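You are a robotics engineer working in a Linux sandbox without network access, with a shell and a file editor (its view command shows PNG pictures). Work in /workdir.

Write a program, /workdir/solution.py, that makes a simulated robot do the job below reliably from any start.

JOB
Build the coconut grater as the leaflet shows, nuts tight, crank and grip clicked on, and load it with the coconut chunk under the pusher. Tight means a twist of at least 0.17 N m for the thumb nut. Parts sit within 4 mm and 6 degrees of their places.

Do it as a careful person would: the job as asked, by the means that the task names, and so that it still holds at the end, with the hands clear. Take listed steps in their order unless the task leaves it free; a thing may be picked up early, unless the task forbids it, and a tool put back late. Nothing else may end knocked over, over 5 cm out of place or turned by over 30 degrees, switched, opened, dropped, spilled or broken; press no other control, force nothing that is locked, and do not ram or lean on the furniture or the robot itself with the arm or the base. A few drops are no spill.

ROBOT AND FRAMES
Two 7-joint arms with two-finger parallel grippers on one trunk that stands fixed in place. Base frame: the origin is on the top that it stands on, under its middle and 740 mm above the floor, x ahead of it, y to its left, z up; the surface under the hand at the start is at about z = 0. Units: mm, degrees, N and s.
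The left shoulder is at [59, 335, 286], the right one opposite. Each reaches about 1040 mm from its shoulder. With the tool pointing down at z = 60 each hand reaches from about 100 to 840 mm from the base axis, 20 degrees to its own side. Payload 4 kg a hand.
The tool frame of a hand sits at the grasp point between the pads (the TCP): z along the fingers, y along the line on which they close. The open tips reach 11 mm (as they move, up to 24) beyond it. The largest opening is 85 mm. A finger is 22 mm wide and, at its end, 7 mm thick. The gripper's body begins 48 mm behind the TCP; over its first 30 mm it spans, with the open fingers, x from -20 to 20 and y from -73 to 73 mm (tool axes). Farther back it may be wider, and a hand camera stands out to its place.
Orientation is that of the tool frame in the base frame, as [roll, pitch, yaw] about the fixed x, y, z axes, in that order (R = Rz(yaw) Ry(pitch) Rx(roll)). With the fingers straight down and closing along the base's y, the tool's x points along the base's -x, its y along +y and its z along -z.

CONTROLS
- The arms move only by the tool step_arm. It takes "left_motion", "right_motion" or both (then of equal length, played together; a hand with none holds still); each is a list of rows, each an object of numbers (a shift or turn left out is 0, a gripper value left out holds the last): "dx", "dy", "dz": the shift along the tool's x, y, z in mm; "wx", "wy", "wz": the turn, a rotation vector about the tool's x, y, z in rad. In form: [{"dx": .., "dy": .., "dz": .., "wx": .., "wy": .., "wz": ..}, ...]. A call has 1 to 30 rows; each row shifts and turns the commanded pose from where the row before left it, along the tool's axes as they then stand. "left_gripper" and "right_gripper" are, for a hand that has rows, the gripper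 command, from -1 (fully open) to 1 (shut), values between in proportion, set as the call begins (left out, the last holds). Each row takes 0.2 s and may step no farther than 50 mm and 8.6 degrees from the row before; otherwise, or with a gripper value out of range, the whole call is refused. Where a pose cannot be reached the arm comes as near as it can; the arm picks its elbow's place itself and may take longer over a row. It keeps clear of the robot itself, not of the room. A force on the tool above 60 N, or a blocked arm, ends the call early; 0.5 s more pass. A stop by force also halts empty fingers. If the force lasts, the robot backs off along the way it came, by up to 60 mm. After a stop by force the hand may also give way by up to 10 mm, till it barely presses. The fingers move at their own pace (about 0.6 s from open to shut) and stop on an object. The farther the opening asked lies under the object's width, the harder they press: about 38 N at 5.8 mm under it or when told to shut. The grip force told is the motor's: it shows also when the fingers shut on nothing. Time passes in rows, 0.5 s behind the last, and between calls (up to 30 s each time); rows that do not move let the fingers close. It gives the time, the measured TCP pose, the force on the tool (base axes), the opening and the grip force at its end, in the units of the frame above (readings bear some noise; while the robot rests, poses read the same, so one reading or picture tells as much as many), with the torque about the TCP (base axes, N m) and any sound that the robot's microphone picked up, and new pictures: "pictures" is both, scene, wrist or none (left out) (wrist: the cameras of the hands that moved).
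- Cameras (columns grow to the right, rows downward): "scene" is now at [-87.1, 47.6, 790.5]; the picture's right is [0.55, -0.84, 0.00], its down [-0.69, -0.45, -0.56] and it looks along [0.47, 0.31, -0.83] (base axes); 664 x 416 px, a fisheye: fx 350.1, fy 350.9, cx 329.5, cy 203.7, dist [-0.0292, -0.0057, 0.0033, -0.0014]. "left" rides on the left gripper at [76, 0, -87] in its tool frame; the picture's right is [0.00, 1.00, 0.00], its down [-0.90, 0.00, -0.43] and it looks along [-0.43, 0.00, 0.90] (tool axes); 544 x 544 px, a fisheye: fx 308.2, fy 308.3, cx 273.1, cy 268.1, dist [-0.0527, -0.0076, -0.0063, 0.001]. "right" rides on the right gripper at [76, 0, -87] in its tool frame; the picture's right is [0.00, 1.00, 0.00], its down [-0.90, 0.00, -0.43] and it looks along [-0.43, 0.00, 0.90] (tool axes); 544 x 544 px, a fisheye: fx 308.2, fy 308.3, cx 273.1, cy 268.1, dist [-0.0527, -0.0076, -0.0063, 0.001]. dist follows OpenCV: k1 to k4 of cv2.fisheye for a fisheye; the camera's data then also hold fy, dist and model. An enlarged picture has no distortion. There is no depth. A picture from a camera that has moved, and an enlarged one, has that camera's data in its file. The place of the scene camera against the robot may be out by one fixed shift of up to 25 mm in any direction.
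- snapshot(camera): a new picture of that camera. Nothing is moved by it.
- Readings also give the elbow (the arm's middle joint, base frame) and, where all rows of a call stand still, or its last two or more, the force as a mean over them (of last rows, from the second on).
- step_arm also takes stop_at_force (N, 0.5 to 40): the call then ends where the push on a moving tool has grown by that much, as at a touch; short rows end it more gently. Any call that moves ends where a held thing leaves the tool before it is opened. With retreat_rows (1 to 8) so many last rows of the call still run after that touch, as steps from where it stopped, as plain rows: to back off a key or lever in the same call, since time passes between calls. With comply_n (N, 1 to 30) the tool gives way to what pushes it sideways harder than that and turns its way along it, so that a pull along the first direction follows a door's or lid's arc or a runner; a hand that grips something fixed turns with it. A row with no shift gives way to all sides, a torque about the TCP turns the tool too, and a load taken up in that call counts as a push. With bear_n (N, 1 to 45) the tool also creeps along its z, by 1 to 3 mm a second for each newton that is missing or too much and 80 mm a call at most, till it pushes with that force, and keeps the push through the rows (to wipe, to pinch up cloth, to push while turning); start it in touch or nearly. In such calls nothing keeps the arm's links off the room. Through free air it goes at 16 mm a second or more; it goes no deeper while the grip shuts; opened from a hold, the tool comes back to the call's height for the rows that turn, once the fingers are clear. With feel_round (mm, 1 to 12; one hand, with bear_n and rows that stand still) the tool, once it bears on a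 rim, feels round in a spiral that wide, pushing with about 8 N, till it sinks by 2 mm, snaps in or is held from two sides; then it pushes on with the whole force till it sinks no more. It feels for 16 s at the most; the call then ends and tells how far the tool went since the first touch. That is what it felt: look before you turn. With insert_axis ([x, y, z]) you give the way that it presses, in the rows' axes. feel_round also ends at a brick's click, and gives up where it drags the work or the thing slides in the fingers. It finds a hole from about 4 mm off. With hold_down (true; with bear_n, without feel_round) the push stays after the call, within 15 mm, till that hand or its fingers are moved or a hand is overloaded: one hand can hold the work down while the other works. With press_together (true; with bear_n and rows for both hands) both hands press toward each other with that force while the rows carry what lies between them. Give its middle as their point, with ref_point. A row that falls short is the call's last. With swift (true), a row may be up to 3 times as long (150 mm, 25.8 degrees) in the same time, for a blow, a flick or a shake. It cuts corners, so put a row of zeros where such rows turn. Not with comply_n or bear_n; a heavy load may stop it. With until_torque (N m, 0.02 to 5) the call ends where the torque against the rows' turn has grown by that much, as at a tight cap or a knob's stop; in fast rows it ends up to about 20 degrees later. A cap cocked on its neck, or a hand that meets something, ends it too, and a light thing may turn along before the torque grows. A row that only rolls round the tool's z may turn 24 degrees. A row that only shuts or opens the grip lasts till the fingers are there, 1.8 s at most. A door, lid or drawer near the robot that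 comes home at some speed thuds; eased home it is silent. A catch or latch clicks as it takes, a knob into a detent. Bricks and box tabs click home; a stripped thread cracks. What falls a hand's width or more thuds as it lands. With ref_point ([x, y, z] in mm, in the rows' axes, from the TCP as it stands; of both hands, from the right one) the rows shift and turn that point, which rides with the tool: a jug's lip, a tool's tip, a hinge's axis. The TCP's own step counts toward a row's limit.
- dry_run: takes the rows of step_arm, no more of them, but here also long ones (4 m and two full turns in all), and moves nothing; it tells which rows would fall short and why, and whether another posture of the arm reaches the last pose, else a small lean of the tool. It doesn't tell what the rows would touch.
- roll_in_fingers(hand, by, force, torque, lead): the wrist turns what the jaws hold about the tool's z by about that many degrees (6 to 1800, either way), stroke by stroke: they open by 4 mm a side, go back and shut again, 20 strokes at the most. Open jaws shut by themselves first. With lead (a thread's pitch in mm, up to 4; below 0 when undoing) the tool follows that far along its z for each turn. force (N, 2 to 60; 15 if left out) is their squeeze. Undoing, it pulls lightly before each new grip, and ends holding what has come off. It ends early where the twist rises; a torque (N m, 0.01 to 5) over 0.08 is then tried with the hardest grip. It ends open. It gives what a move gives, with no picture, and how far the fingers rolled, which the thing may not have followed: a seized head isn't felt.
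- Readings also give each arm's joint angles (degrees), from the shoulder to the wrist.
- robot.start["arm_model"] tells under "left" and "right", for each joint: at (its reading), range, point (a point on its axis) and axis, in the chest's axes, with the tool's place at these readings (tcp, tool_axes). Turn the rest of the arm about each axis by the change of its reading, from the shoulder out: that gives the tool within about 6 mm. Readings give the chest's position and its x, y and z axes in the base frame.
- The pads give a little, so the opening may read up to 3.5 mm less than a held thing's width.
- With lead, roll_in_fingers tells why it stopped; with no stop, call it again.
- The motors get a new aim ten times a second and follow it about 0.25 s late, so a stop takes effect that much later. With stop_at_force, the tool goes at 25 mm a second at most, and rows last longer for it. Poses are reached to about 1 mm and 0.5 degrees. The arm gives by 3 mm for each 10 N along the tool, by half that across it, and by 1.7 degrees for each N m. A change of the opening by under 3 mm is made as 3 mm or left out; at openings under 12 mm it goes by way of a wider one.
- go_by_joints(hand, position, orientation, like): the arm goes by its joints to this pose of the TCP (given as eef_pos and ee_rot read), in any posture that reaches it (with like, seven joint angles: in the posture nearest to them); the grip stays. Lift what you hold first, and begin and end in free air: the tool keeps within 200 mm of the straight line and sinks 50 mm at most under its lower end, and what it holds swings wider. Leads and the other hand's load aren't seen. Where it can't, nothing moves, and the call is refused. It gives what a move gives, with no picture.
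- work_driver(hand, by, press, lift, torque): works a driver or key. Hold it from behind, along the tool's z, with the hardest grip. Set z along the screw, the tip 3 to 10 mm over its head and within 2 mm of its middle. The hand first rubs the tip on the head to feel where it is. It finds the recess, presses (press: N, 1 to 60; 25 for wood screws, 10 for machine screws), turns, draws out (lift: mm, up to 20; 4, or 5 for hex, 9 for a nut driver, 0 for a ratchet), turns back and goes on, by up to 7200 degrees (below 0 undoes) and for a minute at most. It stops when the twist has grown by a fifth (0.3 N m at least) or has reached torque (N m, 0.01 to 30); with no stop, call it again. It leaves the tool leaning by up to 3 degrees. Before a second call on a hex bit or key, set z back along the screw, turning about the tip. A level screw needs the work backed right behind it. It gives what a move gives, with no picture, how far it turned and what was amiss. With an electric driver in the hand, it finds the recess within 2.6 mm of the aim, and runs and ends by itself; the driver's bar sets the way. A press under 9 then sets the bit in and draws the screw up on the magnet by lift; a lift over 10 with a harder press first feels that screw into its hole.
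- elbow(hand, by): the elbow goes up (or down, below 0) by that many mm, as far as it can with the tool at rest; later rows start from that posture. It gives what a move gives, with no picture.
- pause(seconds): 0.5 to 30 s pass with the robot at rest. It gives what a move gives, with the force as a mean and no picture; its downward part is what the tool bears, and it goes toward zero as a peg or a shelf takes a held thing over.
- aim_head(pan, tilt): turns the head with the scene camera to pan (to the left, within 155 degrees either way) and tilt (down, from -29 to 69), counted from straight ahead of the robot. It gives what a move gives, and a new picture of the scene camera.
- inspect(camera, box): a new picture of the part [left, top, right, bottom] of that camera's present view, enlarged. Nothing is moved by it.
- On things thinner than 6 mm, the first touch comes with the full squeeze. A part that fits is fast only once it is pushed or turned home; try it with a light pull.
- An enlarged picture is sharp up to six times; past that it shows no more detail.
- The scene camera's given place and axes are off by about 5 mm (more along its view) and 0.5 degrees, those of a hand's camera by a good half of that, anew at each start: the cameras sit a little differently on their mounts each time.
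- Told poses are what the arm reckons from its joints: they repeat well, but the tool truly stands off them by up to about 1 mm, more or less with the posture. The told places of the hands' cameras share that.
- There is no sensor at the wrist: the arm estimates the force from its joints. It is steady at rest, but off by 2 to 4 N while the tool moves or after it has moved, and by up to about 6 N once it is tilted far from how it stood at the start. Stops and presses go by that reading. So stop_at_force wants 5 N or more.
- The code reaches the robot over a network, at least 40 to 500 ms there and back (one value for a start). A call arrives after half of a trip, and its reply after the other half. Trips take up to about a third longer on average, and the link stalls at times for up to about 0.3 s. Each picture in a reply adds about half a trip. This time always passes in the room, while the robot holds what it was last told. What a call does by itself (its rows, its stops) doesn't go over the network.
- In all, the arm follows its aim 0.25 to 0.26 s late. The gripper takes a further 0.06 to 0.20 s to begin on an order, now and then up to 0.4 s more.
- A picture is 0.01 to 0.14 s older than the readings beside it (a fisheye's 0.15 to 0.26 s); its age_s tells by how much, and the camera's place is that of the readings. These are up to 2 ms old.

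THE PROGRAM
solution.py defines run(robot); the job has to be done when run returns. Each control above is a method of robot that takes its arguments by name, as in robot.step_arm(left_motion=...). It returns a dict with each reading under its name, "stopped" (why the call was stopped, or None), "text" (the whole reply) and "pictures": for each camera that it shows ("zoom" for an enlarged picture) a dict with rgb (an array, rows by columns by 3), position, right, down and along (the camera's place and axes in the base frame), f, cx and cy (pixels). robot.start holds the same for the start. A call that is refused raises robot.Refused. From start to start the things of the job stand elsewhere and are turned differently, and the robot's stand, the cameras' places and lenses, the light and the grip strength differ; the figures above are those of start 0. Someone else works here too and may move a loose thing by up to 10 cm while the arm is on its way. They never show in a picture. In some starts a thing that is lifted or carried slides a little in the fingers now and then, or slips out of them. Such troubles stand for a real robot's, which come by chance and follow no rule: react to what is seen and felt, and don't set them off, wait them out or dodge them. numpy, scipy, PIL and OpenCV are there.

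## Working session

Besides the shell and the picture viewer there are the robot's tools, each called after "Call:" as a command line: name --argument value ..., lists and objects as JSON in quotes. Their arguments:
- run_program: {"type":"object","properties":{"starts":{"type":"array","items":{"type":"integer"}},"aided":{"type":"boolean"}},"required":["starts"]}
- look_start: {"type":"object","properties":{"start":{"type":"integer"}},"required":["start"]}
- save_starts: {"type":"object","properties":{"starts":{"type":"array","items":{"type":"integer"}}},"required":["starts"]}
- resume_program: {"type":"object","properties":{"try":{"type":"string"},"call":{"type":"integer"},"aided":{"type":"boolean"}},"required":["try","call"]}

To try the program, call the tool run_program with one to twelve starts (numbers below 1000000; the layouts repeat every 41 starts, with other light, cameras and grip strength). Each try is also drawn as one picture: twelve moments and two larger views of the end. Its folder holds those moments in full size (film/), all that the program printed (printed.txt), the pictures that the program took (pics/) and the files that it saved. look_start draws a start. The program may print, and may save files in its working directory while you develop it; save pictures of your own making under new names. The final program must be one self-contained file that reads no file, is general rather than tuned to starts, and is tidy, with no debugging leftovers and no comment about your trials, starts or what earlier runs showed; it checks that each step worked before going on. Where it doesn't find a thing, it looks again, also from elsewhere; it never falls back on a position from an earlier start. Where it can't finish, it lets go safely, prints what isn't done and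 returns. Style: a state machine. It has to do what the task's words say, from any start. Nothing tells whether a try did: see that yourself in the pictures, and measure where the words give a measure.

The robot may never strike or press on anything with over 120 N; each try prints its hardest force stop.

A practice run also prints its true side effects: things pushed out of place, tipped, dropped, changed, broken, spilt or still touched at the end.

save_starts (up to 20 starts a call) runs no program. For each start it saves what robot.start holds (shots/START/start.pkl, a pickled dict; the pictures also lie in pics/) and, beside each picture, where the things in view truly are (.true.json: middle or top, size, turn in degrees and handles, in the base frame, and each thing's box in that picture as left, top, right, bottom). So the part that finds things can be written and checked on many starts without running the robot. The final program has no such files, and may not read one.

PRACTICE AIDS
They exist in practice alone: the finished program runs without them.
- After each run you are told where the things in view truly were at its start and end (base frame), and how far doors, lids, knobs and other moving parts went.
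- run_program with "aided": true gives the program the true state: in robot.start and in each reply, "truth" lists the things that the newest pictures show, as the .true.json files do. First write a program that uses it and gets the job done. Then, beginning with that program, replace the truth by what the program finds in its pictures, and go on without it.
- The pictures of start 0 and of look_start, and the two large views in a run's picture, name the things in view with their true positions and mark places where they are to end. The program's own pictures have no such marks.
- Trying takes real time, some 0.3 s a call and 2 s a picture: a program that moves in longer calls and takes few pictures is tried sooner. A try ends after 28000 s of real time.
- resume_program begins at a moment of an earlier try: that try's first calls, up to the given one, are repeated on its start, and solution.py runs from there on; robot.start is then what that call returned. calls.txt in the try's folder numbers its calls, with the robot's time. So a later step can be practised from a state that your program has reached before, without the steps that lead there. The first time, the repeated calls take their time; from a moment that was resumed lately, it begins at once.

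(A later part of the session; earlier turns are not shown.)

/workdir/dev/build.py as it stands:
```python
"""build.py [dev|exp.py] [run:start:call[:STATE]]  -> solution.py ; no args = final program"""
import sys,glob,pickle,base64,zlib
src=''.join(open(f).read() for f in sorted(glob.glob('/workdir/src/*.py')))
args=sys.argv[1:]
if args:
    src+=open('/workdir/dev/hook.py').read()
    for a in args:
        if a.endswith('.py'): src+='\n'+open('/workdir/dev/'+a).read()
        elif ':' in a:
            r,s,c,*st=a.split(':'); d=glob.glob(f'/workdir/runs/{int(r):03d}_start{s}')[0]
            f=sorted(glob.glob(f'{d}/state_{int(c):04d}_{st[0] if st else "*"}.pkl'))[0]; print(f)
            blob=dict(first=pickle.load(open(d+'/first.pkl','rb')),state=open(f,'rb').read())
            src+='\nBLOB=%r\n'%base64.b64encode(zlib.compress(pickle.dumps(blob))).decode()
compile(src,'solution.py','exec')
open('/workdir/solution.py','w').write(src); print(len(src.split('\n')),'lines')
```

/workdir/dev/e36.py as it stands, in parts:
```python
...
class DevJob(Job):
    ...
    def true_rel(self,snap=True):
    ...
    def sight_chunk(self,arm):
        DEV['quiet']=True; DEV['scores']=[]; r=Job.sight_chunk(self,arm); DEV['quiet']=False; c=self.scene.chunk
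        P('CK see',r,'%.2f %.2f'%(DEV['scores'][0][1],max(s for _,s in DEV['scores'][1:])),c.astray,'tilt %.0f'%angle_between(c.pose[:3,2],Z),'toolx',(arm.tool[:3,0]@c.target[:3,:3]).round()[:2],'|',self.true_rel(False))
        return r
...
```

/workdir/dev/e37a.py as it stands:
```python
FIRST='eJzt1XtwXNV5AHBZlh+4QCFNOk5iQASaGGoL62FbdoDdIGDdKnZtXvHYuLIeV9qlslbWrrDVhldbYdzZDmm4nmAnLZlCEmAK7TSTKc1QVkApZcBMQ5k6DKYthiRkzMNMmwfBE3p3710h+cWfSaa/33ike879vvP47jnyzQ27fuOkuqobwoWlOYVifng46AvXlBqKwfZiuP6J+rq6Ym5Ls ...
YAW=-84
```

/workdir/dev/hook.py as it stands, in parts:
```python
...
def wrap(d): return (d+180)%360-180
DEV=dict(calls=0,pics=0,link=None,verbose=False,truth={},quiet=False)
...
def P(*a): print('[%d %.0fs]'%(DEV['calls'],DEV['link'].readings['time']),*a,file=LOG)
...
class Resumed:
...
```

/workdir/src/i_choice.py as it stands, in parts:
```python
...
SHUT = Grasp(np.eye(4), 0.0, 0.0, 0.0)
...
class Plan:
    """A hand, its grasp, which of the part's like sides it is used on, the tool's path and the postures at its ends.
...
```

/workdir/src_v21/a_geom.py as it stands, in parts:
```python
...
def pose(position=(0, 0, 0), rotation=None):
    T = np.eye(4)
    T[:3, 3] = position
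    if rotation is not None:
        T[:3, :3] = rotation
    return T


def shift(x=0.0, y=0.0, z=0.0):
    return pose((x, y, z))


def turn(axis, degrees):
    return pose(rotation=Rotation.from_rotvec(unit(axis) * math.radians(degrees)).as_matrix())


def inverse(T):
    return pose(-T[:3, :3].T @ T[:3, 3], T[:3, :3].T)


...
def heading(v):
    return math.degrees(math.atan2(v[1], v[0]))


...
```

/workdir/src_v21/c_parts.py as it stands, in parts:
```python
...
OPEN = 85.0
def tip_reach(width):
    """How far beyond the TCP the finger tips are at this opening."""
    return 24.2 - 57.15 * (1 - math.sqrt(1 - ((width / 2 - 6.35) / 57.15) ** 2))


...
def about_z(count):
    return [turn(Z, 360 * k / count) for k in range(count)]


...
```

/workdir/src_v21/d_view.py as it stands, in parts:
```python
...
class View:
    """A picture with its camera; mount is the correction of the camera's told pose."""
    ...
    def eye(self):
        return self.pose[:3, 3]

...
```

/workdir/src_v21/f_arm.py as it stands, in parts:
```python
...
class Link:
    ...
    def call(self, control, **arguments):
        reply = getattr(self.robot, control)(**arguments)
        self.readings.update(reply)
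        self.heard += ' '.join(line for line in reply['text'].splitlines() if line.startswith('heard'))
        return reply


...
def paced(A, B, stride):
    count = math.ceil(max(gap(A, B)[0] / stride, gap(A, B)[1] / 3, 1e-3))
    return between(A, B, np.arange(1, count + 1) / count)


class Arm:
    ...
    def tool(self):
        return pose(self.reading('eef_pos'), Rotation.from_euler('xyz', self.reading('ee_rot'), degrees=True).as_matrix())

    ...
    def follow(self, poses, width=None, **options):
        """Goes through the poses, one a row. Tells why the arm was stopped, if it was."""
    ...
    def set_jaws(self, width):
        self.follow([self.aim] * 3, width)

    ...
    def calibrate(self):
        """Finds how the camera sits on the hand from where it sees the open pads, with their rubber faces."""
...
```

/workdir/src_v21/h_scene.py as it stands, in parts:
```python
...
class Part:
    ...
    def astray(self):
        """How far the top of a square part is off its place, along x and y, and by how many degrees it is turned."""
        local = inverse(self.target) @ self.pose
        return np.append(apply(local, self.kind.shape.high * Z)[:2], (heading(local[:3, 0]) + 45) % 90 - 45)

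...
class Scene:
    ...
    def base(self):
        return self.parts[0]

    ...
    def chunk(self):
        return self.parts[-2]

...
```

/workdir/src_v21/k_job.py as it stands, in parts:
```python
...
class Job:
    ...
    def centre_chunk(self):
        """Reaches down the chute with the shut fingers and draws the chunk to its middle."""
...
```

```bash
cd /workdir; md5sum solution.py dev/solution_v21.py; cat dev/e37.py; cat dev/e37a.py; cat dev/e36.py | head -80
```

```text
8033afc8941c2f1e49e1e46b0a5745d8  solution.py
7b1f0acfbc93c5366d27774868d181e1  dev/solution_v21.py
def setup(robot):
    robot=Resumed(robot,pickle.loads(zlib.decompress(base64.b64decode(FIRST)))); job=DevJob(robot); DEV.update(job=job,link=job.link,state='X'); sc=job.scene
    arm=min(job.arms,key=lambda a:a.width); T=arm.tool@shift(70,0,50)@turn(Y,180)@shift(0,0,-23.6-tip_reach(0))
    turned=min(about_z(4),key=lambda t:abs(wrap(heading((T@inverse(t))[:3,0])-YAW))); T=T@inverse(turned); T=pose(T[:3,3])@turn(Z,heading(T[:3,0]))
    sc.base.pose=np.eye(4); sc.base.pose=T@inverse(sc.chunk.ideal); sc.base.lost=False
    for p in sc.parts[1:-1]: p.pose,p.fitted,p.lost=p.target,True,False
    job.part=sc.chunk; job.plan=Plan(arm,SHUT,turned,None,None,None,0); job.centrings=1
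    DEV['quiet']=True; arm.set_jaws(OPEN); P('CK cal',arm.calibrate(),arm.side); arm.set_jaws(0); job.sight_chunk(arm); job.sight_chunk(arm)
    return job,arm
def stroke(job,home,start,end,lag,twist,rows=16):
    arm,place=job.arm,job.scene.chunk.target; R=place[:3,:3]; start,end=np.array(start,float),np.array(end,float)
    def at(stand,height): return place@shift(*stand[:2],height)@turn(Z,stand[2])@inverse(place)@home
    def log(w): P('CK  ',w,'aim',(arm.aim-home)[:3,3]@R,'tool',(arm.tool-home)[:3,3]@R,'F',((arm.force-f0)@R).round(),job.true_rel().split(' grip')[0])
    arm.follow(paced(arm.aim,at(start,7),2)); f0=arm.force
    for height in np.arange(1,-8,-1.2):
        arm.follow(paced(arm.aim,at(start,height),1.5)+[at(start,height)])
        if (arm.tool-arm.aim)[2,3]>lag: break
    log('down')
    stands=np.linspace(start,end,rows+1)[1:]+np.outer(twist*np.tile((1,0,-1,0),rows//4),Z)
    for piece in np.array_split(stands,2):
        s=arm.follow([at(x,height) for x in piece],stop_at_force=20); log(s[:20] if s else 'on')
        if s: break
def run(robot):
    job,arm=setup(robot); c=job.scene.chunk
    for a,b,lag,twist in ((2,3.2,1.8,2.5),(4,5,1.8,0),(4,5,4,0),(4,5,1.8,3),(4,5,0.9,0),(4,5,4,4)):
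        s=np.sign(c.astray[0]); y=np.clip(c.astray[1]/2,-2,2); P('CK try',a,b,lag,twist)
        job.draw_chunk=lambda home:stroke(job,home,(s*a,y,0),(-s*b,-y,0),lag,twist)
        job.centre_chunk(); job.sight_chunk(arm)
FIRST='eJzt1XtwXNV5AHBZlh+4QCFNOk5iQASaGGoL62FbdoDdIGDdKnZtXvHYuLIeV9qlslbWrrDVhldbYdzZDmm4nmAnLZlCEmAK7TSTKc1QVkApZcBMQ5k6DKYthiRkzMNMmwfBE3p3710h+cWfSaa/33ike879vvP47jnyzQ27fuOkuqobwoWlOYVifng46AvXlBqKwfZiuP6J+rq6Ym5LsLJxSdOSeYNBf7ErCPq7hvOFlY0bW9uXNbUtamxpW9HUuqixtWV504pNtZiukXwxClnc3B4lLoqymxc1Ni9fMRmxbSRXKHb150d6o7E3JjHxj2kRxfzI1tHjhQyM5Ia7tuX6itmVje1Lm1qm9CYjR/PGndflc0PFxu6hgcGgUF3XkvamZYsaF7e1NLVEv5a1V3ayYnm10Vrdz4r2pvao0dy2pKmltq3Bnvy2KLu5rbWyn6VLK8tZuiJqbJo3khvITivOsubqBM1L2irjtLYtrwxTizqqPEsmyxOHnLA+U0OOV6A45qgKTemeLFGt94gatSxpWh6VoWlFZRfVkrS3V3paq4/Nlf7mqFTtk7uqVaelvVKdxa3N1dUsX9JcqU9vNigUG6Pa5Iq5/FB1vZWg6s+WaGnttZDu7dXZNzZP28+iZIPNR3bUejdtmpcNuvsah7uHFjUWc4PV8lY/4bLKuQyjEx2d4zBTlyidPPU0h5vChZn09k/2V2TS+fN2R/Zk0sUbqz1B6demnOtq8ET/zdVxMql/3J0E93/+mcjeoHTakUe8mlGb+eiHoHT6UUf+A1N+/YgrEGbSV3+2uoCpr+LpJxeZTDT1S8e72ZhsfeKyj8a7mViXPKTXx6NmJjq+npRn/TdbKzIT3bcm5ZlyP+JSdr8Sh6Q7kzKl//i2pDqnTLsqcfj1SQ0nNrQmeaPxHEHp5Kl3ZnrpJ6vyfulPP+r6fGAhP3T0dfrAnNOOvF5Tqn/akXcsKv9TSfk/dPRNiwvQlpQ0fc4zSbVbk7Knr1mUPMzrT+p/1Vjyabrjh+h4TrmC8YCbZybfqLA5qdH4a0mNTp1+F6vxk6e4PHmct+5P4qdczEpsNfzQcWszrXRHxQXHrmwtLohWN/0ax1/87Nqi1r6T7HjucK63ODoSLanyP9esQm8wFFQf507uq/SbQ6NbhseaunrzI0HTltHBYq57ZKR7LCyd3DUS9OaHCsWR0d5ieEdYmlWNDEtzhvrikDvCzrrxsGNGT7gjvCJc2Dmjc+Z4mG0pzeorjg0HlZT6/vZw523x25mlGReGa9as+d33ItUfnXXFsGdnx/zqrtKfm9hT3cC5E9Uv2HJbOoxel2ZVv1qYbc62VWbLLps618VR9jfGnjxv5RcfL//rnIu+fPVdb5Vr9apmN/Tltw2dIDn88eyuOz/7RvlnbxycWHHOY6mfVJof+W45nrp7MD80cILsi8fW37t0777U1ovm7bt7+IHyC8/+5MpXvvZGnD2jPzrvoy/HZ7q+d3vUKt5ZXVnUGotaueurG42KVGmNvhm3GvqiK3aMORviORvvunDR83u+/5fl5387+OiB9dvKl//WaP2euX+QevLbD/357EPXJCvfku8LBqNP1Z8rZIOxIPp43QNBVyG6ZU937Lpl9rkvlWaODPQcPc3qr85YfWd958wdYfbTpfrR5qlf7/PH+nqX1H3t5DoAAAAAAAAAAAAAAAAAAAAAAAAAAAAAAAAAAAAAAAAAAAAAAAAAAAAAAAAAAAAAAAAAAAAAAAAAAAAAAAAAAAAAAAAAAAAAAAAAAAAAAAAAAAAAAAAAAAAAAAAAAAAAAAAAAAAAAAAAAAAAAAAAAAAAAAAAAAAAAAAAAAAAAAAAAAAAAAAAAAAAAAAAAAAAAAAAAAAAAAAAAAAAAAAAAAAAAAAAAAAAAAAAAAAAAAAAAAAAAAAAAAAAAAAAAAAAAAAAAAAAAAAAAAAAAAAAAAAAAAAAAAAAAAAAAAAAAAAAAAAAAAAAAAAAAAAAAAAAAAAAAAAAAAAAAAAAAAAAAAAAAAAAAAAAAAAAAAAAAAAAAAAAAAAAAAAAAAAAAAAAAAAAAAAAAAAAAAAAAAAAAAAAAAAAAAAAAAAAAAAAAAAAAAAAAAAAAAAAAAAAAAAAAAAAAAAAAAAAAAAAAAAAAAAAAAAAAAAAAAAAAAAAAAAAAAA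AAAAAAAAAAAAAAAAAAAAAAAAAAAAAAAAAAAAAAAAAAAAAAAAAAAAAAAAAAAAAAAAAAAAAAAAAAAAAAAAAAAAAAAAAAAAAAAAAAAAAAAAAAAAAAAAAAAAAAAAAAAAAAAAAAAAAAAAAAAAAAAAAAAAAAAAAAAAAAAAAAAAAAAAAAAAAAAAAAAAAAAAAAAAAAAAAAAAAAAAAAAAAAAAAAAAAAAAAAAAAAAAAAAAAAAAAAAAAAAAAAAAAAAAAAAAAAAAAAAAAAAAAAAAAAAAAAAAAAAAAAAAAAAAAAAAAAAAAAAAAAAAAAAAAAAAAAAAAAAAAAAAAAAAAAAAAAAAAAAAAAAAAAAAAAAAAAAAAAAAAAAAAAAAAAAAAAAAAAAAAAAAAAAAAAAAAAAAAAAAAAAAAAAAAAAAAAAAAAAAAAAAAAAAAAAAAAAAAAAAAAAAAAAAAAAAAAAAAAAAAAAAAAAAAAAAAAAAAAAAAAAAAAAAAAAAAAAAAAAAAAAAAAAAAAAAAAAAAAAAAAAAAAAAAAAAAAAAAAAAAAAAAAAAAAAAAAAAAAAAAAAAAAAAAAAAAAAAA4P+PXU/OiB/CYtgzWpo1khvIFsMbwoWlucP5Qq6Yyw+F2eZsW2fdeJhdtiO8IlzYOaNzZtS4eGfH/L3PRPZvTfdXzN4wUf195h+lK4PVxjp+9oPf7br+987sT8ULOJRa3LHg4IFlK8vV7Ia+/LYTTX3b+IZ/f/iV11Or1h6eX9jXUx4/uO6hM8dfTMVTdw/mhwZOkF2L/tmN1z1cvGN9ORmtOnV2fSZd6GitKNX3bg8z6a2n747siVpjUWv40aTVX2kVLq3UYG+03lzhWJttiGdsPPdL733hxnfvLz9xe/O2xWffVG58Lt8159mx8uH73n5udc/aZN1b8n3BYFia058rZIOxIIx2MhB0FcJM6okzH1p3cPysbP9RU6xurI/+dc7cEWa37LykrnTKL+40AQAAAAAAAAAAAAAAAAAAAAAAAAAAAAAAAAAAAAAAAAAAAAAAAAAAAAAAAAAAAAAAAAAAAAAAAAAAAAAAAAAAAAAAAAAAAAAAAAAAAAAAAAAAAAAAAAAAAAAAAAAAAAAAAAAAAAAAAAAAAAAAAAAAAAAAAAAAAAAAAAAAAAAAAAAAAAAAAAAAAAAAAAAAAAAAAAAAAAAAAAAAAAAAAAAAAAAAAAAAAAAAAAAAAAAAAAAAAAAAAAAAAAAAAAAAAAAAAAAAAAAAAAAAAAAAAAAAAAAAAAAAAAAAAAAAAAAAAAAAAAAAAAAAAAAAAAAAAAAAAAAAAAAAAAAAAAAAAAAAAAAAAAAAAAAAAAAAAAAAAAAAAAAAAAAAAAAAAAAAAAAAAAAAAAAAAAAAAAAAAAAAAAAAAAAAAAAAAAAAAAAAAAAAAAAAAAAAAAAAAAAAAAAAAAAAAAAAAAAAAAAAAAAAAAAAAAAAAAAAAAAAAAAAAAAAAAAAAAAAAAAAAAAAAAAAAAAAAAAAAAAAAAAAAAAAAAAAAAAAAAAAAAAAAAAAAAAAAAAAAAAAAAAAAAAAAAAAAAAAAAAAAAAAAAAAAAAAAAAAAAAAAAAAAAAAAAAAAAAAAAAAAAAAAAAAAAAAAAAAAAAAAAAAAAAAAAAAAAAAAAAAAAAAAAAAAAAAAAAAAAAAAAAAAAAAAAAAAAAAAAAAAAAAAAAAAAAAAAAAAAAAAAAAAAAAAAAAAAAAAAAAAAAAAAAAAAAAAAAAAAAAAAAAAAAAAAAAAAAAAAAAAAAAAAAAAAAAAAAAAAAAAAAAAAAAAAAAAAAAAAAAAAAAAAAAAAAAAAAAAAAAAAAAAAAAAAAAAAAAAAAAAAAAAAAAAAAAAAAAAAAAAAAAAAAAAAAAAAAAAAAAAAAAAAAAAAAAAAAAAAAAAAAAAAAAAAAAAAAAAAAAAAAAAAAAAAAAAAAAAAAAAAAAAAAAAAAAAAAAAAAAAAAAAAAAAAAAAAAAAAAAAAAAAAAAAAAAAAAAAAAAAAAAAAAAAAAAAAAAAAAAAAAAAAAAAAAAAAAAAAAAAAAAAAAAAAAAAAAAAAAAAAAAAAAAAAAAAAAAAAAAAAAAAAAAAAAAAAAAAAAAAAAAAAAAAAAAAAAAAAAAAAD8itj1LzPih7AY9oyWGgaD/mJ4Q7iwNHc4X8gVc/mhMNucbeusGw+zy3aEV4QLO2d0zowaF+/smN9acWUhvWd3ZEU+/v3DsXRlrNKskdxAtniC7MUdCw4eWHZdKp7/UOqCobtnPDzrinI1u6Evv+1EU2975K6PXfDS66nulquXnH9fb/kjZzz1vdQ9L6biqbsH80MDJ8iuRa9ae3h+YV9PORmtOnV2fSZd6KhurVTfuz3MpLeeXtnXnqg1FrWGH01a/ZVW4dJnInuj9eY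Kx9psQzxj47lfeu8LN757f/mJ25u3LT77pnLjc/muOc+OlQ/f9/Zzq3vWJuveku8LBsPSnP5cIRuMBWG0k4GgqxBmUk9/4t++t/kzO7P9R02xurE++tc5c0eY3bLzkrrSKb+4wwQAAAAAAAAAAAAAAAAAAAAAAAAAAAAAAAAAAAAAAAAAAAAAAAAAAAAAAAAAAAAAAAAAAAAAAAAAAAAAAAAAAAAAAAAAAAAAAAAAAAAAAAAAAAAAAAAAAAAAAAAAAAAAAAAAAAAAAAAAAAAAAAAAAAAAAAAAAAAAAAAAAAAAAAAAAAAAAAAAAAAAAAAAAAAAAAAAAAAAAAAAAAAAAAAAAAAAAAAAAAAAAAAAAAAAAAAAAAAAAAAAAAAAAAAAAAAAAAAAAAAAAAAAAAAAAAAAAAAAAAAAAAAAAAAAAAAAAAAAAAAAAAAAAAAAAAAAAAAAAAAAAAAAAAAAAAAAAAAAAAAAAAAAAAAAAAAAAAAAAAAAAAAAAAAAAAAAAAAAAAAAAAAAAAAAAAAAAAAAAAAAAAAAAAAAAAAAAAAAAAAAAAAAAAAAAAAAAAAAAAAAAAAAAAAAAAAAAAAAAAAAAAAAAAAAAAAAAAAAAAAAAAAAAAAAAAAAAAAAAAAAAAAAAAAAAAAAAAAAAAAAAAAAAAAAAAAAAAAAAAAAAAAAAAAAAAAAAAAAAAAAAAAAAAAAAAAAAAAAAAAAAAAAAAAAAAAAAAAAAAAAAAAAAAAAAAAAAAAAAAAAAAAAAAAAAAAAAAAAAAAAAAAAAAAAAAAAAAAAAAAAAAAAAAAAAAAAAAAAAAAAAAAAAAAAAAAAAAAAAAAAAAAAAAAAAAAAAAAAAAAAAAAAAAAAAAAAAAAAAAAAAAAAAAAAAAAAAAAAAAAAAAAAAAAAAAAAAAAAAAAAAAAAAAAAAAAAAAAAAAAAAAAAAAAAAAAAAAAAAAAAAAAAAAAAAAAAAAAAAAAAAAAAAAAAAAAAAAAAAAAAAAAAAAAAAAAAAAAAAAAAAAAAAAAAAAAAAAAAAAAAAAAAAAAAAAAAAAAAAAAAAAAAAAAAAAAAAAAAAAAAAAAAAAAAAAAAAAAAAAAAAAAAAAAAAAAAAAAAAAAAAAAAAAAAAAAAAAAAAAAAAAAAAAAAAAAAAAAAAAAAAAAAAAAAAAAAAAAAAAAAAAAAAAAAAAAAAAAAAAAAAAAAAAAAAAAAAAAAAAAAAAAAAAAAAAAAAAAAAAAAAAAAAAAAAAAAAAAAAAAAAAAAAAAAAAAAAAAAAAAAAAAA8Cti17dmxw9hMewZHS2d1D2ypWtLvi8YDG8IF2bvjn6U6ruL4aZwYWZi46ce/PAfvrwqM3HZgoU/euz2azMT6+ZXfp+XSa/vHD/zoXWvZyY6/vr2axf+6PGo5++q42YmundcW4kOSrNGuocGgspQ1dGC/44D0slDUO3tujnpTR6C48emkz1k0j2NHxQ7sSmd9CYPx4mNVjmczw0Va6tMr6nNUfxqsp/NJ+2O7ImX0FlorYhe/+kzkb2ZWmHj15+r7SYbJ2XSvWNTsrtfSHonhyl8uvoQvy6clmT3748HTxffmZK9/eNJUr41eRg9XI1LXp+dDJ5flGQPJCsPSg3d23OF2h5rS37/oXxoyibKb17xTxcuO70tU34+n7t0oP2M6XtMPb195uX7N/Vlyq9uvr/vsZ+2Z1I/+PufP7Hl2nfj7AOtXzn1kf+6J5N6+Yzv73l+0UWZ1Cs/v/YvvrPmwjj7tQ0L/mZu86cyqVcXn3pNw/w7MqnHd90y+9yXLoizX809cMnjT70Vxd1z76NXPXVrprz6hvKqm57+Ypx95X3nL7m6pTtTPn/ZgYMLOha/v/KgNLswmOsLqrvcGQtKM4u9w2FcnXNqxatV57JP9lcEpZOK+fxgV/f2YLJCtVEzqZ59hfmH167KlJOZ42XUelO1uNp6PnCVo9mRyj3bV11T273JbTpnf3K/Wi9JbtM1TQ+tOzh+ViY9L7qBmQc/nElfNZZ83u7kRGVf+OW+WdkDR96piWPfqTX/E3+aieKh6ecyfr3+1up3il7/SfIJcz+ckr25Nnghm6xg7M34w1Zfb/1yMnhwR5K9fcGUS3P9V+LTMLFhRVLebU1Tsq/fHfdObKidmtxgnB1kDx73OqWmXaf/CC8v3LJvfyb1xtufadw48bHp2yv/c+Wcjx/KlP+2adVr3zjjB5nyW5U/rQfHkwvRe9afnVT/n9GF2L3kkVPeOC+TeuDs9yqR8evXVp735NjXvxXFXXfjOy9+4juZ1GMn/863f39pKsn+q4/P3VM/GmWPXfTCTT3/kEl1TD3H6Z7Vz7193+FMeWVyUCdXHmT/d8o9yv44rsadSaknq7Hmm/Gfr+xPj7o5G2pDJpPEM244YqJ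MauWUm1OuLajWO/XmjI42/R9zOvvu'
YAW=-84
# practice only: logs the true place of the chunk while it is centred
DEV.update(mishaps=20,cpu=2000,simtime=3600)
def truth_of(name):
    ts=[t for t in DEV['link'].readings.get('truth',[]) if t['name'].endswith(name)]
    return ts[0] if ts else None
class DevJob(Job):
    def resumed(self,st): vars(self).setdefault('centrings',0); self.scene.pusher.halt=8
    def true_rel(self,snap=True):
        if 'truth' not in self.link.readings: return ''
        if snap: self.link.call('snapshot',camera='scene')
        b,h,c,p=map(truth_of,('base','hood','chunk','pusher')); out=''
        H=self.scene.hood.ideal; R=H[:3,:3]; at=apply(H,(0,0,39))
        if b: at=np.array(b['centre'])+apply(turn(Z,b['yaw']),(40,0,0))
        if h: out+=' hood %s y%.0f'%(((h['centre']-at)@R).round(1)[:2],wrap(h['yaw']-heading(R[:,0])))
        if h and c: out+=' chunk %s y%.0f t%s'%(((np.array(c['centre'])-h['centre'])@R).round(1)[:2],(c['yaw']-h['yaw']+45)%90-45,c['tilt'])
        if h and p and np.linalg.norm(np.array(p['centre'])-h['centre'])<70: out+=' pusher %s t%s'%(((np.array(p['centre'])-h['centre'])@R).round(1),p['tilt'])
        g=truth_of('grip')
        if g and b: out+=' grip %.1f'%((np.array(g['centre'])-at)@R)[1]
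        return out
    def sight_chunk(self,arm):
        DEV['quiet']=True; DEV['scores']=[]; r=Job.sight_chunk(self,arm); DEV['quiet']=False; c=self.scene.chunk
        P('CK see',r,'%.2f %.2f'%(DEV['scores'][0][1],max(s for _,s in DEV['scores'][1:])),c.astray,'tilt %.0f'%angle_between(c.pose[:3,2],Z),'toolx',(arm.tool[:3,0]@c.target[:3,:3]).round()[:2],'|',self.true_rel(False))
        return r
    def seat_pusher(self):
        arm=self.arm; R=self.scene.hood.ideal[:3,:3]; follow=arm.follow; f0=arm.force; n=[0]; home=self.home
        def logged(rows,*a,**k):
            s=follow(rows,*a,**k); n[0]+=1
            if n[0]>1: P('CK  aim',((rows[-1]-home)[:3,3]@R).round(1)[1:],'tool',((arm.tool-home)[:3,3]@R).round(1)[1:],'F',((arm.force-f0)@R).round()[1:],s or '',self.true_rel())
            return s
        arm.follow=logged
        try: return Job.seat_pusher(self)
        finally: del arm.follow
    def finish(self):
        P('CK end',self.true_rel()); return Job.finish(self)
```

```bash
cd /workdir; grep -n "chunk" src/k_job.py | head -80; sed -n '/def check_chunk/,/def .*pusher/p' src/k_job.py | head -200
```

```text
105:    def sight_chunk(self, arm):
106:        """Looks down the chute for the chunk, which may have tipped either way on the drum; tells whether it shows."""
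107:        chunk, hood = self.scene.chunk, self.scene.hood
110:        view = self.scene.screened(view, chunk)
111:        middles = [chunk.target @ shift(0, 0, -12) @ turn(X, tilt) @ shift(0, 0, 24) for tilt in range(-10, 11, 5)]
112:        tried = [locate([view], chunk.kind.shape, T @ shift(0, 0, -12), (3.2, 0.8, 0.5, 1.5, 0.3, 6), T, seeds=2)
115:        chunk.pose = found if score > 0.78 else chunk.target
196:    def draw_chunk(self, home):
197:        """Bears lightly on the chunk and draws it toward its place, twisting it to and fro so that it slides.
199:        home: the tool's pose on a chunk that is in its place.
201:        arm, place, astray = self.arm, self.scene.chunk.target, self.scene.chunk.astray
631:    def go_to_chunk(self):
632:        self.part, self.centrings = self.scene.chunk, 1
639:    def check_chunk(self):
640:        """Looks whether the chunk has landed in the chute's middle; once drawn there it may still tip across the drum."""
642:        if self.sight_chunk(self.arm) and (np.abs(self.part.astray) > allowed).any() and self.centrings < 4:
646:    def centre_chunk(self):
647:        """Reaches down the chute with the shut fingers and draws the chunk to its middle."""
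655:        self.draw_chunk(home)
663:        """Meets the chunk at the side to which it leans, and comes down across the chute, which rolls it to the middle."""
664:        arm, chunk = self.arm, self.scene.chunk
665:        lean = np.clip(chunk.astray[1] / 4.5, -1, 1) * chunk.target[:3, 1]
670:        chunk.pose = chunk.target
    def check_chunk(self):
        """Looks whether the chunk has landed in the chute's middle; once drawn there it may still tip across the drum."""
        allowed = (1.5, 2.5 if self.centrings == 1 else np.inf, 2.5)
        if self.sight_chunk(self.arm) and (np.abs(self.part.astray) > allowed).any() and self.centrings < 4:
            return State.CENTRE_CHUNK
        return State.CHOOSE

    def centre_chunk(self):
        """Reaches down the chute with the shut fingers and draws the chunk to its middle."""
        arm, (look, above, home) = self.arm, poke_path(self.part, self.plan.turned)
        self.centrings += 1
        arm.way_out = [look]
        arm.glide(above)
        arm.way_out = [above, look]
        if arm.feel(moved(home, 8 * Z), 8, 4.5) and (arm.tool - home)[2, 3] > 12:
            raise Mishap('the fingers met the chute')
        self.draw_chunk(home)
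        arm.follow(paced(arm.aim, moved(arm.aim, 6 * Z), 2) + paced(moved(arm.aim, 6 * Z), moved(home, 12 * Z), 3))
        arm.glide(above, stride=10)
        arm.glide(look)
        arm.way_out = []
        return State.CHECK_CHUNK

    def seat_pusher(self):
```

```bash
cd /workdir; sed -n 100,122p src/k_job.py; sed -n 194,222p src/k_job.py; sed -n 660,680p src/k_job.py; grep -n "camera" src/*.py | head -40; sed -n '/class Resumed/,/^def /p' dev/*.py | head -40
```

```text
        found, score = locate([self.scene.screened(view, host)], host.kind.shape.about(part.peg_middle, part.peg), host.pose, *freedom)
        if score > 0.5:
            self.scene.move(host, found)
        return score

    def sight_chunk(self, arm):
        """Looks down the chute for the chunk, which may have tipped either way on the drum; tells whether it shows."""
        chunk, hood = self.scene.chunk, self.scene.hood
        view = arm.look(apply(hood.pose, np.array([(x, y, z) for x in (-30, 30) for y in (-30, 30) for z in (30, 78)])))
        self.sight(view, hood, hood.pose, (1.5, 1.5, 0.5, 0.5, 0.5, 1.5))
        view = self.scene.screened(view, chunk)
        middles = [chunk.target @ shift(0, 0, -12) @ turn(X, tilt) @ shift(0, 0, 24) for tilt in range(-10, 11, 5)]
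        tried = [locate([view], chunk.kind.shape, T @ shift(0, 0, -12), (3.2, 0.8, 0.5, 1.5, 0.3, 6), T, seeds=2)
                 for T in middles]
        found, score = max(tried, key=lambda entry: entry[1])
        chunk.pose = found if score > 0.78 else chunk.target
        return score > 0.78

    def sight_hold(self, view):
        """Finds how the part lies in the fingers; tells whether that is still near enough to the grasp meant.

        A tip that would swing along the line of sight is taken to be where it was gripped, until it misses its hole.
        """
            self.scene.move(crank, crank.pose @ turn(Z, -crank.swung))

    def draw_chunk(self, home):
        """Bears lightly on the chunk and draws it toward its place, twisting it to and fro so that it slides.

        home: the tool's pose on a chunk that is in its place.
        """
        arm, place, astray = self.arm, self.scene.chunk.target, self.scene.chunk.astray
        start = np.clip(astray / 2, -3.5, 3.5)
        end = np.clip(start - astray - np.clip(astray, -1, 1) * (1, 1, 0), -5.5, 5.5)

        def at(stand, height):
            return place @ shift(*stand[:2], height) @ turn(Z, stand[2]) @ inverse(place) @ home

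        arm.follow(paced(arm.aim, at(start, 7), 2))
        for height in (1.0, -0.2, -1.4, -2.6, -3.8):
            arm.follow(paced(arm.aim, at(start, height), 1.5) + [at(start, height)])
            if (arm.tool - arm.aim)[2, 3] > 1.8:
                break
        twists = np.linspace(3.5, 1.5, 16) * np.tile((1, 0, -1, 0), 4)
        stands = np.linspace(start, end, 17)[1:] + np.outer(twists, Z)
        arm.follow([at(stand, height) for stand in (*stands, end)], stop_at_force=12)

    def lose(self, part):
        part.lost, part.trace, self.scout.sightings = True, part.middle, []

    def fail(self, what):
        self.part.failures.append((self.arm.side, self.plan.grasp))
        raise Mishap(f'the {self.part.kind.label} {what}')
        return State.CHECK_CHUNK

    def seat_pusher(self):
        """Meets the chunk at the side to which it leans, and comes down across the chute, which rolls it to the middle."""
        arm, chunk = self.arm, self.scene.chunk
        lean = np.clip(chunk.astray[1] / 4.5, -1, 1) * chunk.target[:3, 1]
        for aside, height in ((3.2, 7), (3.2, 2.6), (-2.5, 0.1), (-5.5, -0.4)):
            stand = moved(self.home, aside * lean + height * Z)
            if arm.follow(paced(arm.aim, stand, 0.8) + [stand], stop_at_force=12):
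                break
        chunk.pose = chunk.target
        return State.RELEASE

    # ----- Mishaps, and the end -----

    def recover(self):
        """Gets the hands clear, and goes on with what is still held or else with a fresh look."""
        part = self.part
        for arm in self.arms:
            arm.aim = arm.tool
        if self.scene.heights is None:
src/a_geom.py:3:The hands' cameras find each part by fitting its shape to the edges in their pictures. A planner
src/a_geom.py:87:def tool_pose(position, fingers, camera_side):
src/a_geom.py:88:    """A tool pose from the way its fingers point and the side that its camera is on."""
src/a_geom.py:90:    x = unit(np.asarray(camera_side, float) - z * (z @ camera_side))
src/b_shapes.py:2:# Shapes: triangle meshes with the edges that a camera can see.
src/c_parts.py:24:    """Triangles round all of the gripper but its pads: what it hides from its own camera."""
src/c_parts.py:69:    The tool is tilted about the closing line, and its camera is on either side, on one of them at an extra cost.
src/d_view.py:6:    """A picture with its camera; mount is the correction of the camera's told pose."""
src/f_arm.py:2:# Moving an arm and looking through its camera.
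src/f_arm.py:44:        self.camera = inverse(self.tool) @ self.lens.told
src/f_arm.py:148:        self.lens.pose = self.tool @ self.camera @ self.mount
src/f_arm.py:152:        reply = self.link.call('inspect', camera=self.side, box=[*corner.tolist(), *(corner + side).tolist()])
src/f_arm.py:156:        return self.view(self.link.call('snapshot', camera=self.side)['pictures'][self.side])
src/f_arm.py:164:        """Finds how the camera sits on the hand from where it sees the open pads, with their rubber faces."""
src/f_arm.py:169:            camera = views[0].told
src/f_arm.py:170:            local = inverse(camera) @ self.tool
src/f_arm.py:172:                view.pose, view.screens = camera, np.zeros((0, 3, 3))
src/f_arm.py:173:            guess = camera @ inverse(self.mount) @ local
src/f_arm.py:174:            seen, _ = locate(views, shape, guess, (slack, slack, 1.4 * slack, 0, 0, 0), camera, seeds=8)
src/f_arm.py:175:            sights = [(view, shape, lambda values: camera @ from_twist(values) @ local) for view in views]
src/f_arm.py:177:                               to_twist(inverse(camera) @ seen @ inverse(local)))
src/g_plan.py:200:    """A pose close by from which the camera sees the host's peg, past the fingers and the part in them."""
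src/g_plan.py:209:        camera = T @ arm.camera
src/g_plan.py:210:        ray = middle[:3, 3] - camera[:3, 3]
src/g_plan.py:211:        merit[k] += unhidden(apply(inverse(T), spots), arm.camera[:3, 3], screens).mean() \
src/g_plan.py:212:            - 0.003 * angle_between(ray, -Z) - (angle_between(ray, camera[:3, 2]) > 40)
src/g_plan.py:217:    """Tool poses from which the camera sees a point clear of the fingers, priced by how far off the slants they are."""
src/g_plan.py:219:    tools = [tool_pose(target + distance * way, -way, level(roll)) @ turn(X, -19) @ inverse(arm.camera)
src/i_choice.py:224:    """The tool's poses with the camera over the chute, with the shut fingers over it, and with them on the chunk."""
src/j_body.py:57:        """Brings a hand's camera to where it sees a point from about one of the slants; gives that arm."""
src/j_body.py:156:            if arm and all(np.linalg.norm((arm.tool @ arm.camera)[:3, 3] - o.view.eye) > 90 for o in overviews):
src/k_job.py:227:        """Parks the arms, finds how their cameras sit, and from them the table's edges."""
src/k_job.py:236:                print(f'the {arm.side} camera is used as told')
src/k_job.py:505:        across = unit(np.cross(way, part.target[:3, 3] - (arm.tool @ arm.camera)[:3, 3]))
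class Resumed:
    def __init__(s,robot,first):
        s.__dict__['r']=robot; s.__dict__['start']={**first,**robot.start,'pictures':first['pictures']}
    def __getattr__(s,n): return getattr(s.r,n)
def run(robot):
```

```bash
cd /workdir; sed -n 36,52p src/f_arm.py; sed -n 140,186p src/f_arm.py; sed -n 220,236p src/i_choice.py; grep -n "def astray" -A12 src/*.py
```

```text
class Arm:
    def __init__(self, link, side):
        self.link, self.side = link, side
        self.chain = Chain(link.readings, side)
        self.aim = self.tool
        self.lens = View(link.readings['pictures'][side])
        self.camera = inverse(self.tool) @ self.lens.told
        self.mount = np.eye(4)
        self.load = np.zeros((0, 4))
        self.way_out, self.shunned, self.balked = [], [], None
        self.rest = np.radians([0, -15, 0, 68, 0, 92, 0]) * self.chain.signs

    def reading(self, name):
        return np.array(self.link.readings[f'{self.side}_{name}'], float)

            if stopped:
                raise Mishap(f'the {self.side} arm was stopped on its way ({stopped})')
            if np.abs(self.joints - joints).max() > 0.2:
                return False
        return True

    def look(self, points):
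        """An enlarged picture that holds these points."""
        self.lens.pose = self.tool @ self.camera @ self.mount
        pixels = np.clip(self.lens.project(points), 0, self.lens.size - 1)
        side = int(np.clip(np.ptp(pixels, axis=0).max() + 24, 110, self.lens.size.min()))
        corner = np.clip((pixels.min(0) + pixels.max(0) - side) // 2, 0, self.lens.size - side).astype(int)
        reply = self.link.call('inspect', camera=self.side, box=[*corner.tolist(), *(corner + side).tolist()])
        return self.view(reply['pictures']['zoom'])

    def look_wide(self):
        return self.view(self.link.call('snapshot', camera=self.side)['pictures'][self.side])

    def view(self, picture):
        view = View(picture, self.mount)
        view.screens = apply(self.tool, self.screens())
        return view

    def calibrate(self):
        """Finds how the camera sits on the hand from where it sees the open pads, with their rubber faces."""
        width, best = float(self.reading('grip_width')), 0.6
        shape, self.mount = Shape(pads(width, (0.4, 1.95, 7.1))), np.eye(4)
        for slack in (4.5, 3, 3):
            views = [self.look(apply(self.tool, pad.vertices)) for pad in pads(width)]
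            camera = views[0].told
            local = inverse(camera) @ self.tool
            for view in views:
                view.pose, view.screens = camera, np.zeros((0, 3, 3))
            guess = camera @ inverse(self.mount) @ local
            seen, _ = locate(views, shape, guess, (slack, slack, 1.4 * slack, 0, 0, 0), camera, seeds=8)
            sights = [(view, shape, lambda values: camera @ from_twist(values) @ local) for view in views]
            error, score = fit(sights, (3, 3, 5, 0.005, 0.005, 0.005), (0.7, 0.5, 0.35, 0.35),
                               to_twist(inverse(camera) @ seen @ inverse(local)))
            if score > best:
                self.mount, best = inverse(from_twist(error)), score
            if best > 0.8:
                break
        return best > 0.6


class Mishap(Exception):
    """Something did not go as planned."""
    return ways.priced(grip, slice(1, 5), scene.around() + beside, built, (4, 0))


def poke_path(chunk, turned):
    """The tool's poses with the camera over the chute, with the shut fingers over it, and with them on the chunk."""
    tool = chunk.target @ turned @ shift(0, 0, chunk.kind.shape.high[2] + tip_reach(0)) @ turn(Y, 180)
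    return tool @ shift(-70, 0, -50), tool @ shift(0, 0, -42), tool


def free_places(scene, part):
    """Poses in which the part could lie on free patches of the table."""
    cells = GRID[::6, ::6][(scene.area & (GRID[..., 0] > 60))[::6, ::6]]
    solids = scene.around(part) + scene.workspace() + Solids(balls=[np.append(scene.due.middle, 90)] * (part is not scene.due))
    room = solids.clearance(cells[:, None] + np.array([10, 60, 150])[:, None] * Z, np.zeros(3), 200) - part.kind.shape.radius
    merit = np.where(room > 10, np.minimum(room, 85) - 0.06 * np.linalg.norm(cells - (340, 0, 0), axis=1), -np.inf)
    places = []
    for _ in range(3 if part.moves < 3 else 5):
src/h_scene.py:79:    def astray(self):
src/h_scene.py-80-        """How far the top of a square part is off its place, along x and y, and by how many degrees it is turned."""
src/h_scene.py-81-        local = inverse(self.target) @ self.pose
src/h_scene.py-82-        return np.append(apply(local, self.kind.shape.high * Z)[:2], (heading(local[:3, 0]) + 45) % 90 - 45)
src/h_scene.py-83-
src/h_scene.py-84-    @property
src/h_scene.py-85-    def upset(self):
src/h_scene.py-86-        """Whether the part lies otherwise than usual."""
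src/h_scene.py-87-        turns = np.array(self.kind.symmetries)
src/h_scene.py-88-        return all(((rest @ turns)[:, 2, :3] @ self.pose[2, :3]).max() < 0.9 for rest in self.kind.rests[:self.kind.usual])
src/h_scene.py-89-
src/h_scene.py-90-    @property
src/h_scene.py-91-    def lineage(self):
```

```bash
cd /workdir; cat > dev/e37.py <<'EOF'
def setup(robot):
    robot=Resumed(robot,pickle.loads(zlib.decompress(base64.b64decode(FIRST)))); job=DevJob(robot); DEV.update(job=job,link=job.link,state='X'); sc=job.scene
    arm=min(job.arms,key=lambda a:a.width); T=arm.tool@shift(70,0,50)@turn(Y,180)@shift(0,0,-23.6-tip_reach(0))
    arm.lens=View(job.link.call('snapshot',camera=arm.side)['pictures'][arm.side]); arm.camera=inverse(arm.tool)@arm.lens.told
    turned=min(about_z(4),key=lambda t:abs(wrap(heading((T@inverse(t))[:3,0])-YAW))); T=T@inverse(turned); T=pose(T[:3,3])@turn(Z,heading(T[:3,0]))
    sc.base.pose=np.eye(4); sc.base.pose=T@inverse(sc.chunk.ideal); sc.base.lost=False
    for p in sc.parts[1:-1]: p.pose,p.fitted,p.lost=p.target,True,False
    job.part=sc.chunk; job.plan=Plan(arm,SHUT,turned,None,None,None,0); job.centrings=1
    DEV['quiet']=True; arm.set_jaws(OPEN); P('CK cal',arm.calibrate(),arm.side); arm.set_jaws(0); job.sight_chunk(arm); job.sight_chunk(arm)
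    return job,arm
def stroke(job,home,start,end,height,twist,rows=16):
    arm,place=job.arm,job.scene.chunk.target; R=place[:3,:3]; start,end=np.array(start,float),np.array(end,float)
    def at(stand,height): return place@shift(*stand[:2],height)@turn(Z,stand[2])@inverse(place)@home
    def log(w): P('CK  ',w,'aim',(arm.aim-home)[:3,3]@R,'tool',(arm.tool-home)[:3,3]@R,'F',((arm.force-f0)@R).round(),job.true_rel().split(' grip')[0])
    arm.follow(paced(arm.aim,at(start,7),2)); f0=arm.force
    arm.follow(paced(arm.aim,at(start,height),1.2)+[at(start,height)]*2)
    log('down')
    stands=np.linspace(start,end,rows+1)[1:]+np.outer(twist*np.tile((1,0,-1,0),rows//4),Z)
    for piece in np.array_split(stands,2):
        s=arm.follow([at(x,height) for x in piece],stop_at_force=20); log(s[:20] if s else 'on')
        if s: break
def run(robot):
    job,arm=setup(robot); c=job.scene.chunk
    for a,b,height,twist in ((2,3.2,-3.8,2.5),(4,5,-3.8,0),(4,5,-3.8,3),(4,5,-1.6,0),(4,5,-1.6,3),(4,5,-6,4)):
        s=np.sign(c.astray[0]); y=np.clip(c.astray[1]/2,-2,2); P('CK try',a,b,height,twist)
        job.draw_chunk=lambda home:stroke(job,home,(s*a,y,0),(-s*b,-y,0),height,twist)
        job.centre_chunk(); job.sight_chunk(arm)
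EOF
python3 dev/build.py dev e36.py e37a.py e37.py
```

```text
3487 lines
```

Call:
resume_program --try "077_start602" --call 677 --aided true

```text
start 602: the program crashed; ended at 1716 s after 84 calls; force stops 0; side effects: none; picture: runs/080_start602/film.png
truly, at the start (base frame, mm): green grater base middle [395.0, 123.0, 23.0], turned -84.0 degrees; white catch bowl middle [406.0, 416.0, 21.0], turned 68.0 degrees; square post middle [503.0, 11.0, 51.0], turned -68.0 degrees; lock pin middle [312.0, -53.0, 9.0], turned 161.0 degrees; drum cradle middle [453.0, 293.0, 35.0], turned -87.0 degrees; grater drum middle [231.0, 53.0, 46.0], turned 160.0 degrees; feed hood middle [188.0, 403.0, 39.0], turned 96.0 degrees; coconut chunk middle [542.0, 154.0, 12.0], turned 98.0 degrees; wooden pusher middle [249.0, -15.0, 35.0], turned -97.0 degrees; thumb nut middle [358.0, -150.0, 12.0], turned -145.0 degrees; thumb nut middle [298.0, -125.0, 12.0], turned 45.0 degrees; grater crank middle [199.0, -120.0, 11.0], turned -172.0 degrees; crank grip middle [457.0, -68.0, 11.0], turned 53.0 degrees; brass top nut middle [380.0, -220.0, 11.0], turned -90.0 degrees; rusty cone middle [450.0, -220.0, 26.0], turned -90.0 degrees; pimento mill middle [400.0, -330.0, 81.0], turned -90.0 degrees
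truly, at the end (base frame, mm): green grater base middle [395.0, 123.0, 23.0], turned -84.0 degrees; white catch bowl middle [392.0, 156.0, 37.0], turned 103.0 degrees; square post middle [399.0, 84.0, 67.0], turned -84.0 degrees; lock pin middle [389.0, 83.0, 32.0], turned -84.0 degrees; drum cradle middle [399.0, 84.0, 136.0], turned -84.0 degrees; grater drum middle [401.0, 69.0, 150.0], turned -174.0 degrees; feed hood middle [399.0, 83.0, 190.0], turned -84.0 degrees; coconut chunk middle [400.0, 86.0, 187.0], turned 100.0 degrees; wooden pusher middle [249.0, -15.0, 35.0], turned -97.0 degrees; thumb nut middle [343.0, 78.0, 171.0], turned 176.0 degrees; thumb nut middle [455.0, 89.0, 171.0], turned -11.0 degrees; grater crank middle [405.0, 21.0, 117.0], turned 163.0 degrees; crank grip middle [407.0, 6.0, 82.0], turned 5.0 degrees; rusty cone middle [450.0, -220.0, 26.0], turned -90.0 degrees; brass top nut middle [381.0, -229.0, 11.0], turned -93.0 degrees; coconut grater leaflet middle [684.0, 180.0, 133.0], turned -90.0 degrees
Traceback (most recent call last):
  File "solution.py", line 3486, in run
    job.centre_chunk(); job.sight_chunk(arm)
    ~~~~~~~~~~~~~~~~^^
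  File "solution.py", line 3192, in centre_chunk
    arm.glide(look)
    ~~~~~~~~~^^^^^^
  File "solution.py", line 1021, in glide
    raise Mishap(f'the {self.side} arm did not get through ({stopped or "it fell short"})')
<run_path>.Mishap: the left arm did not get through (it fell short)
```

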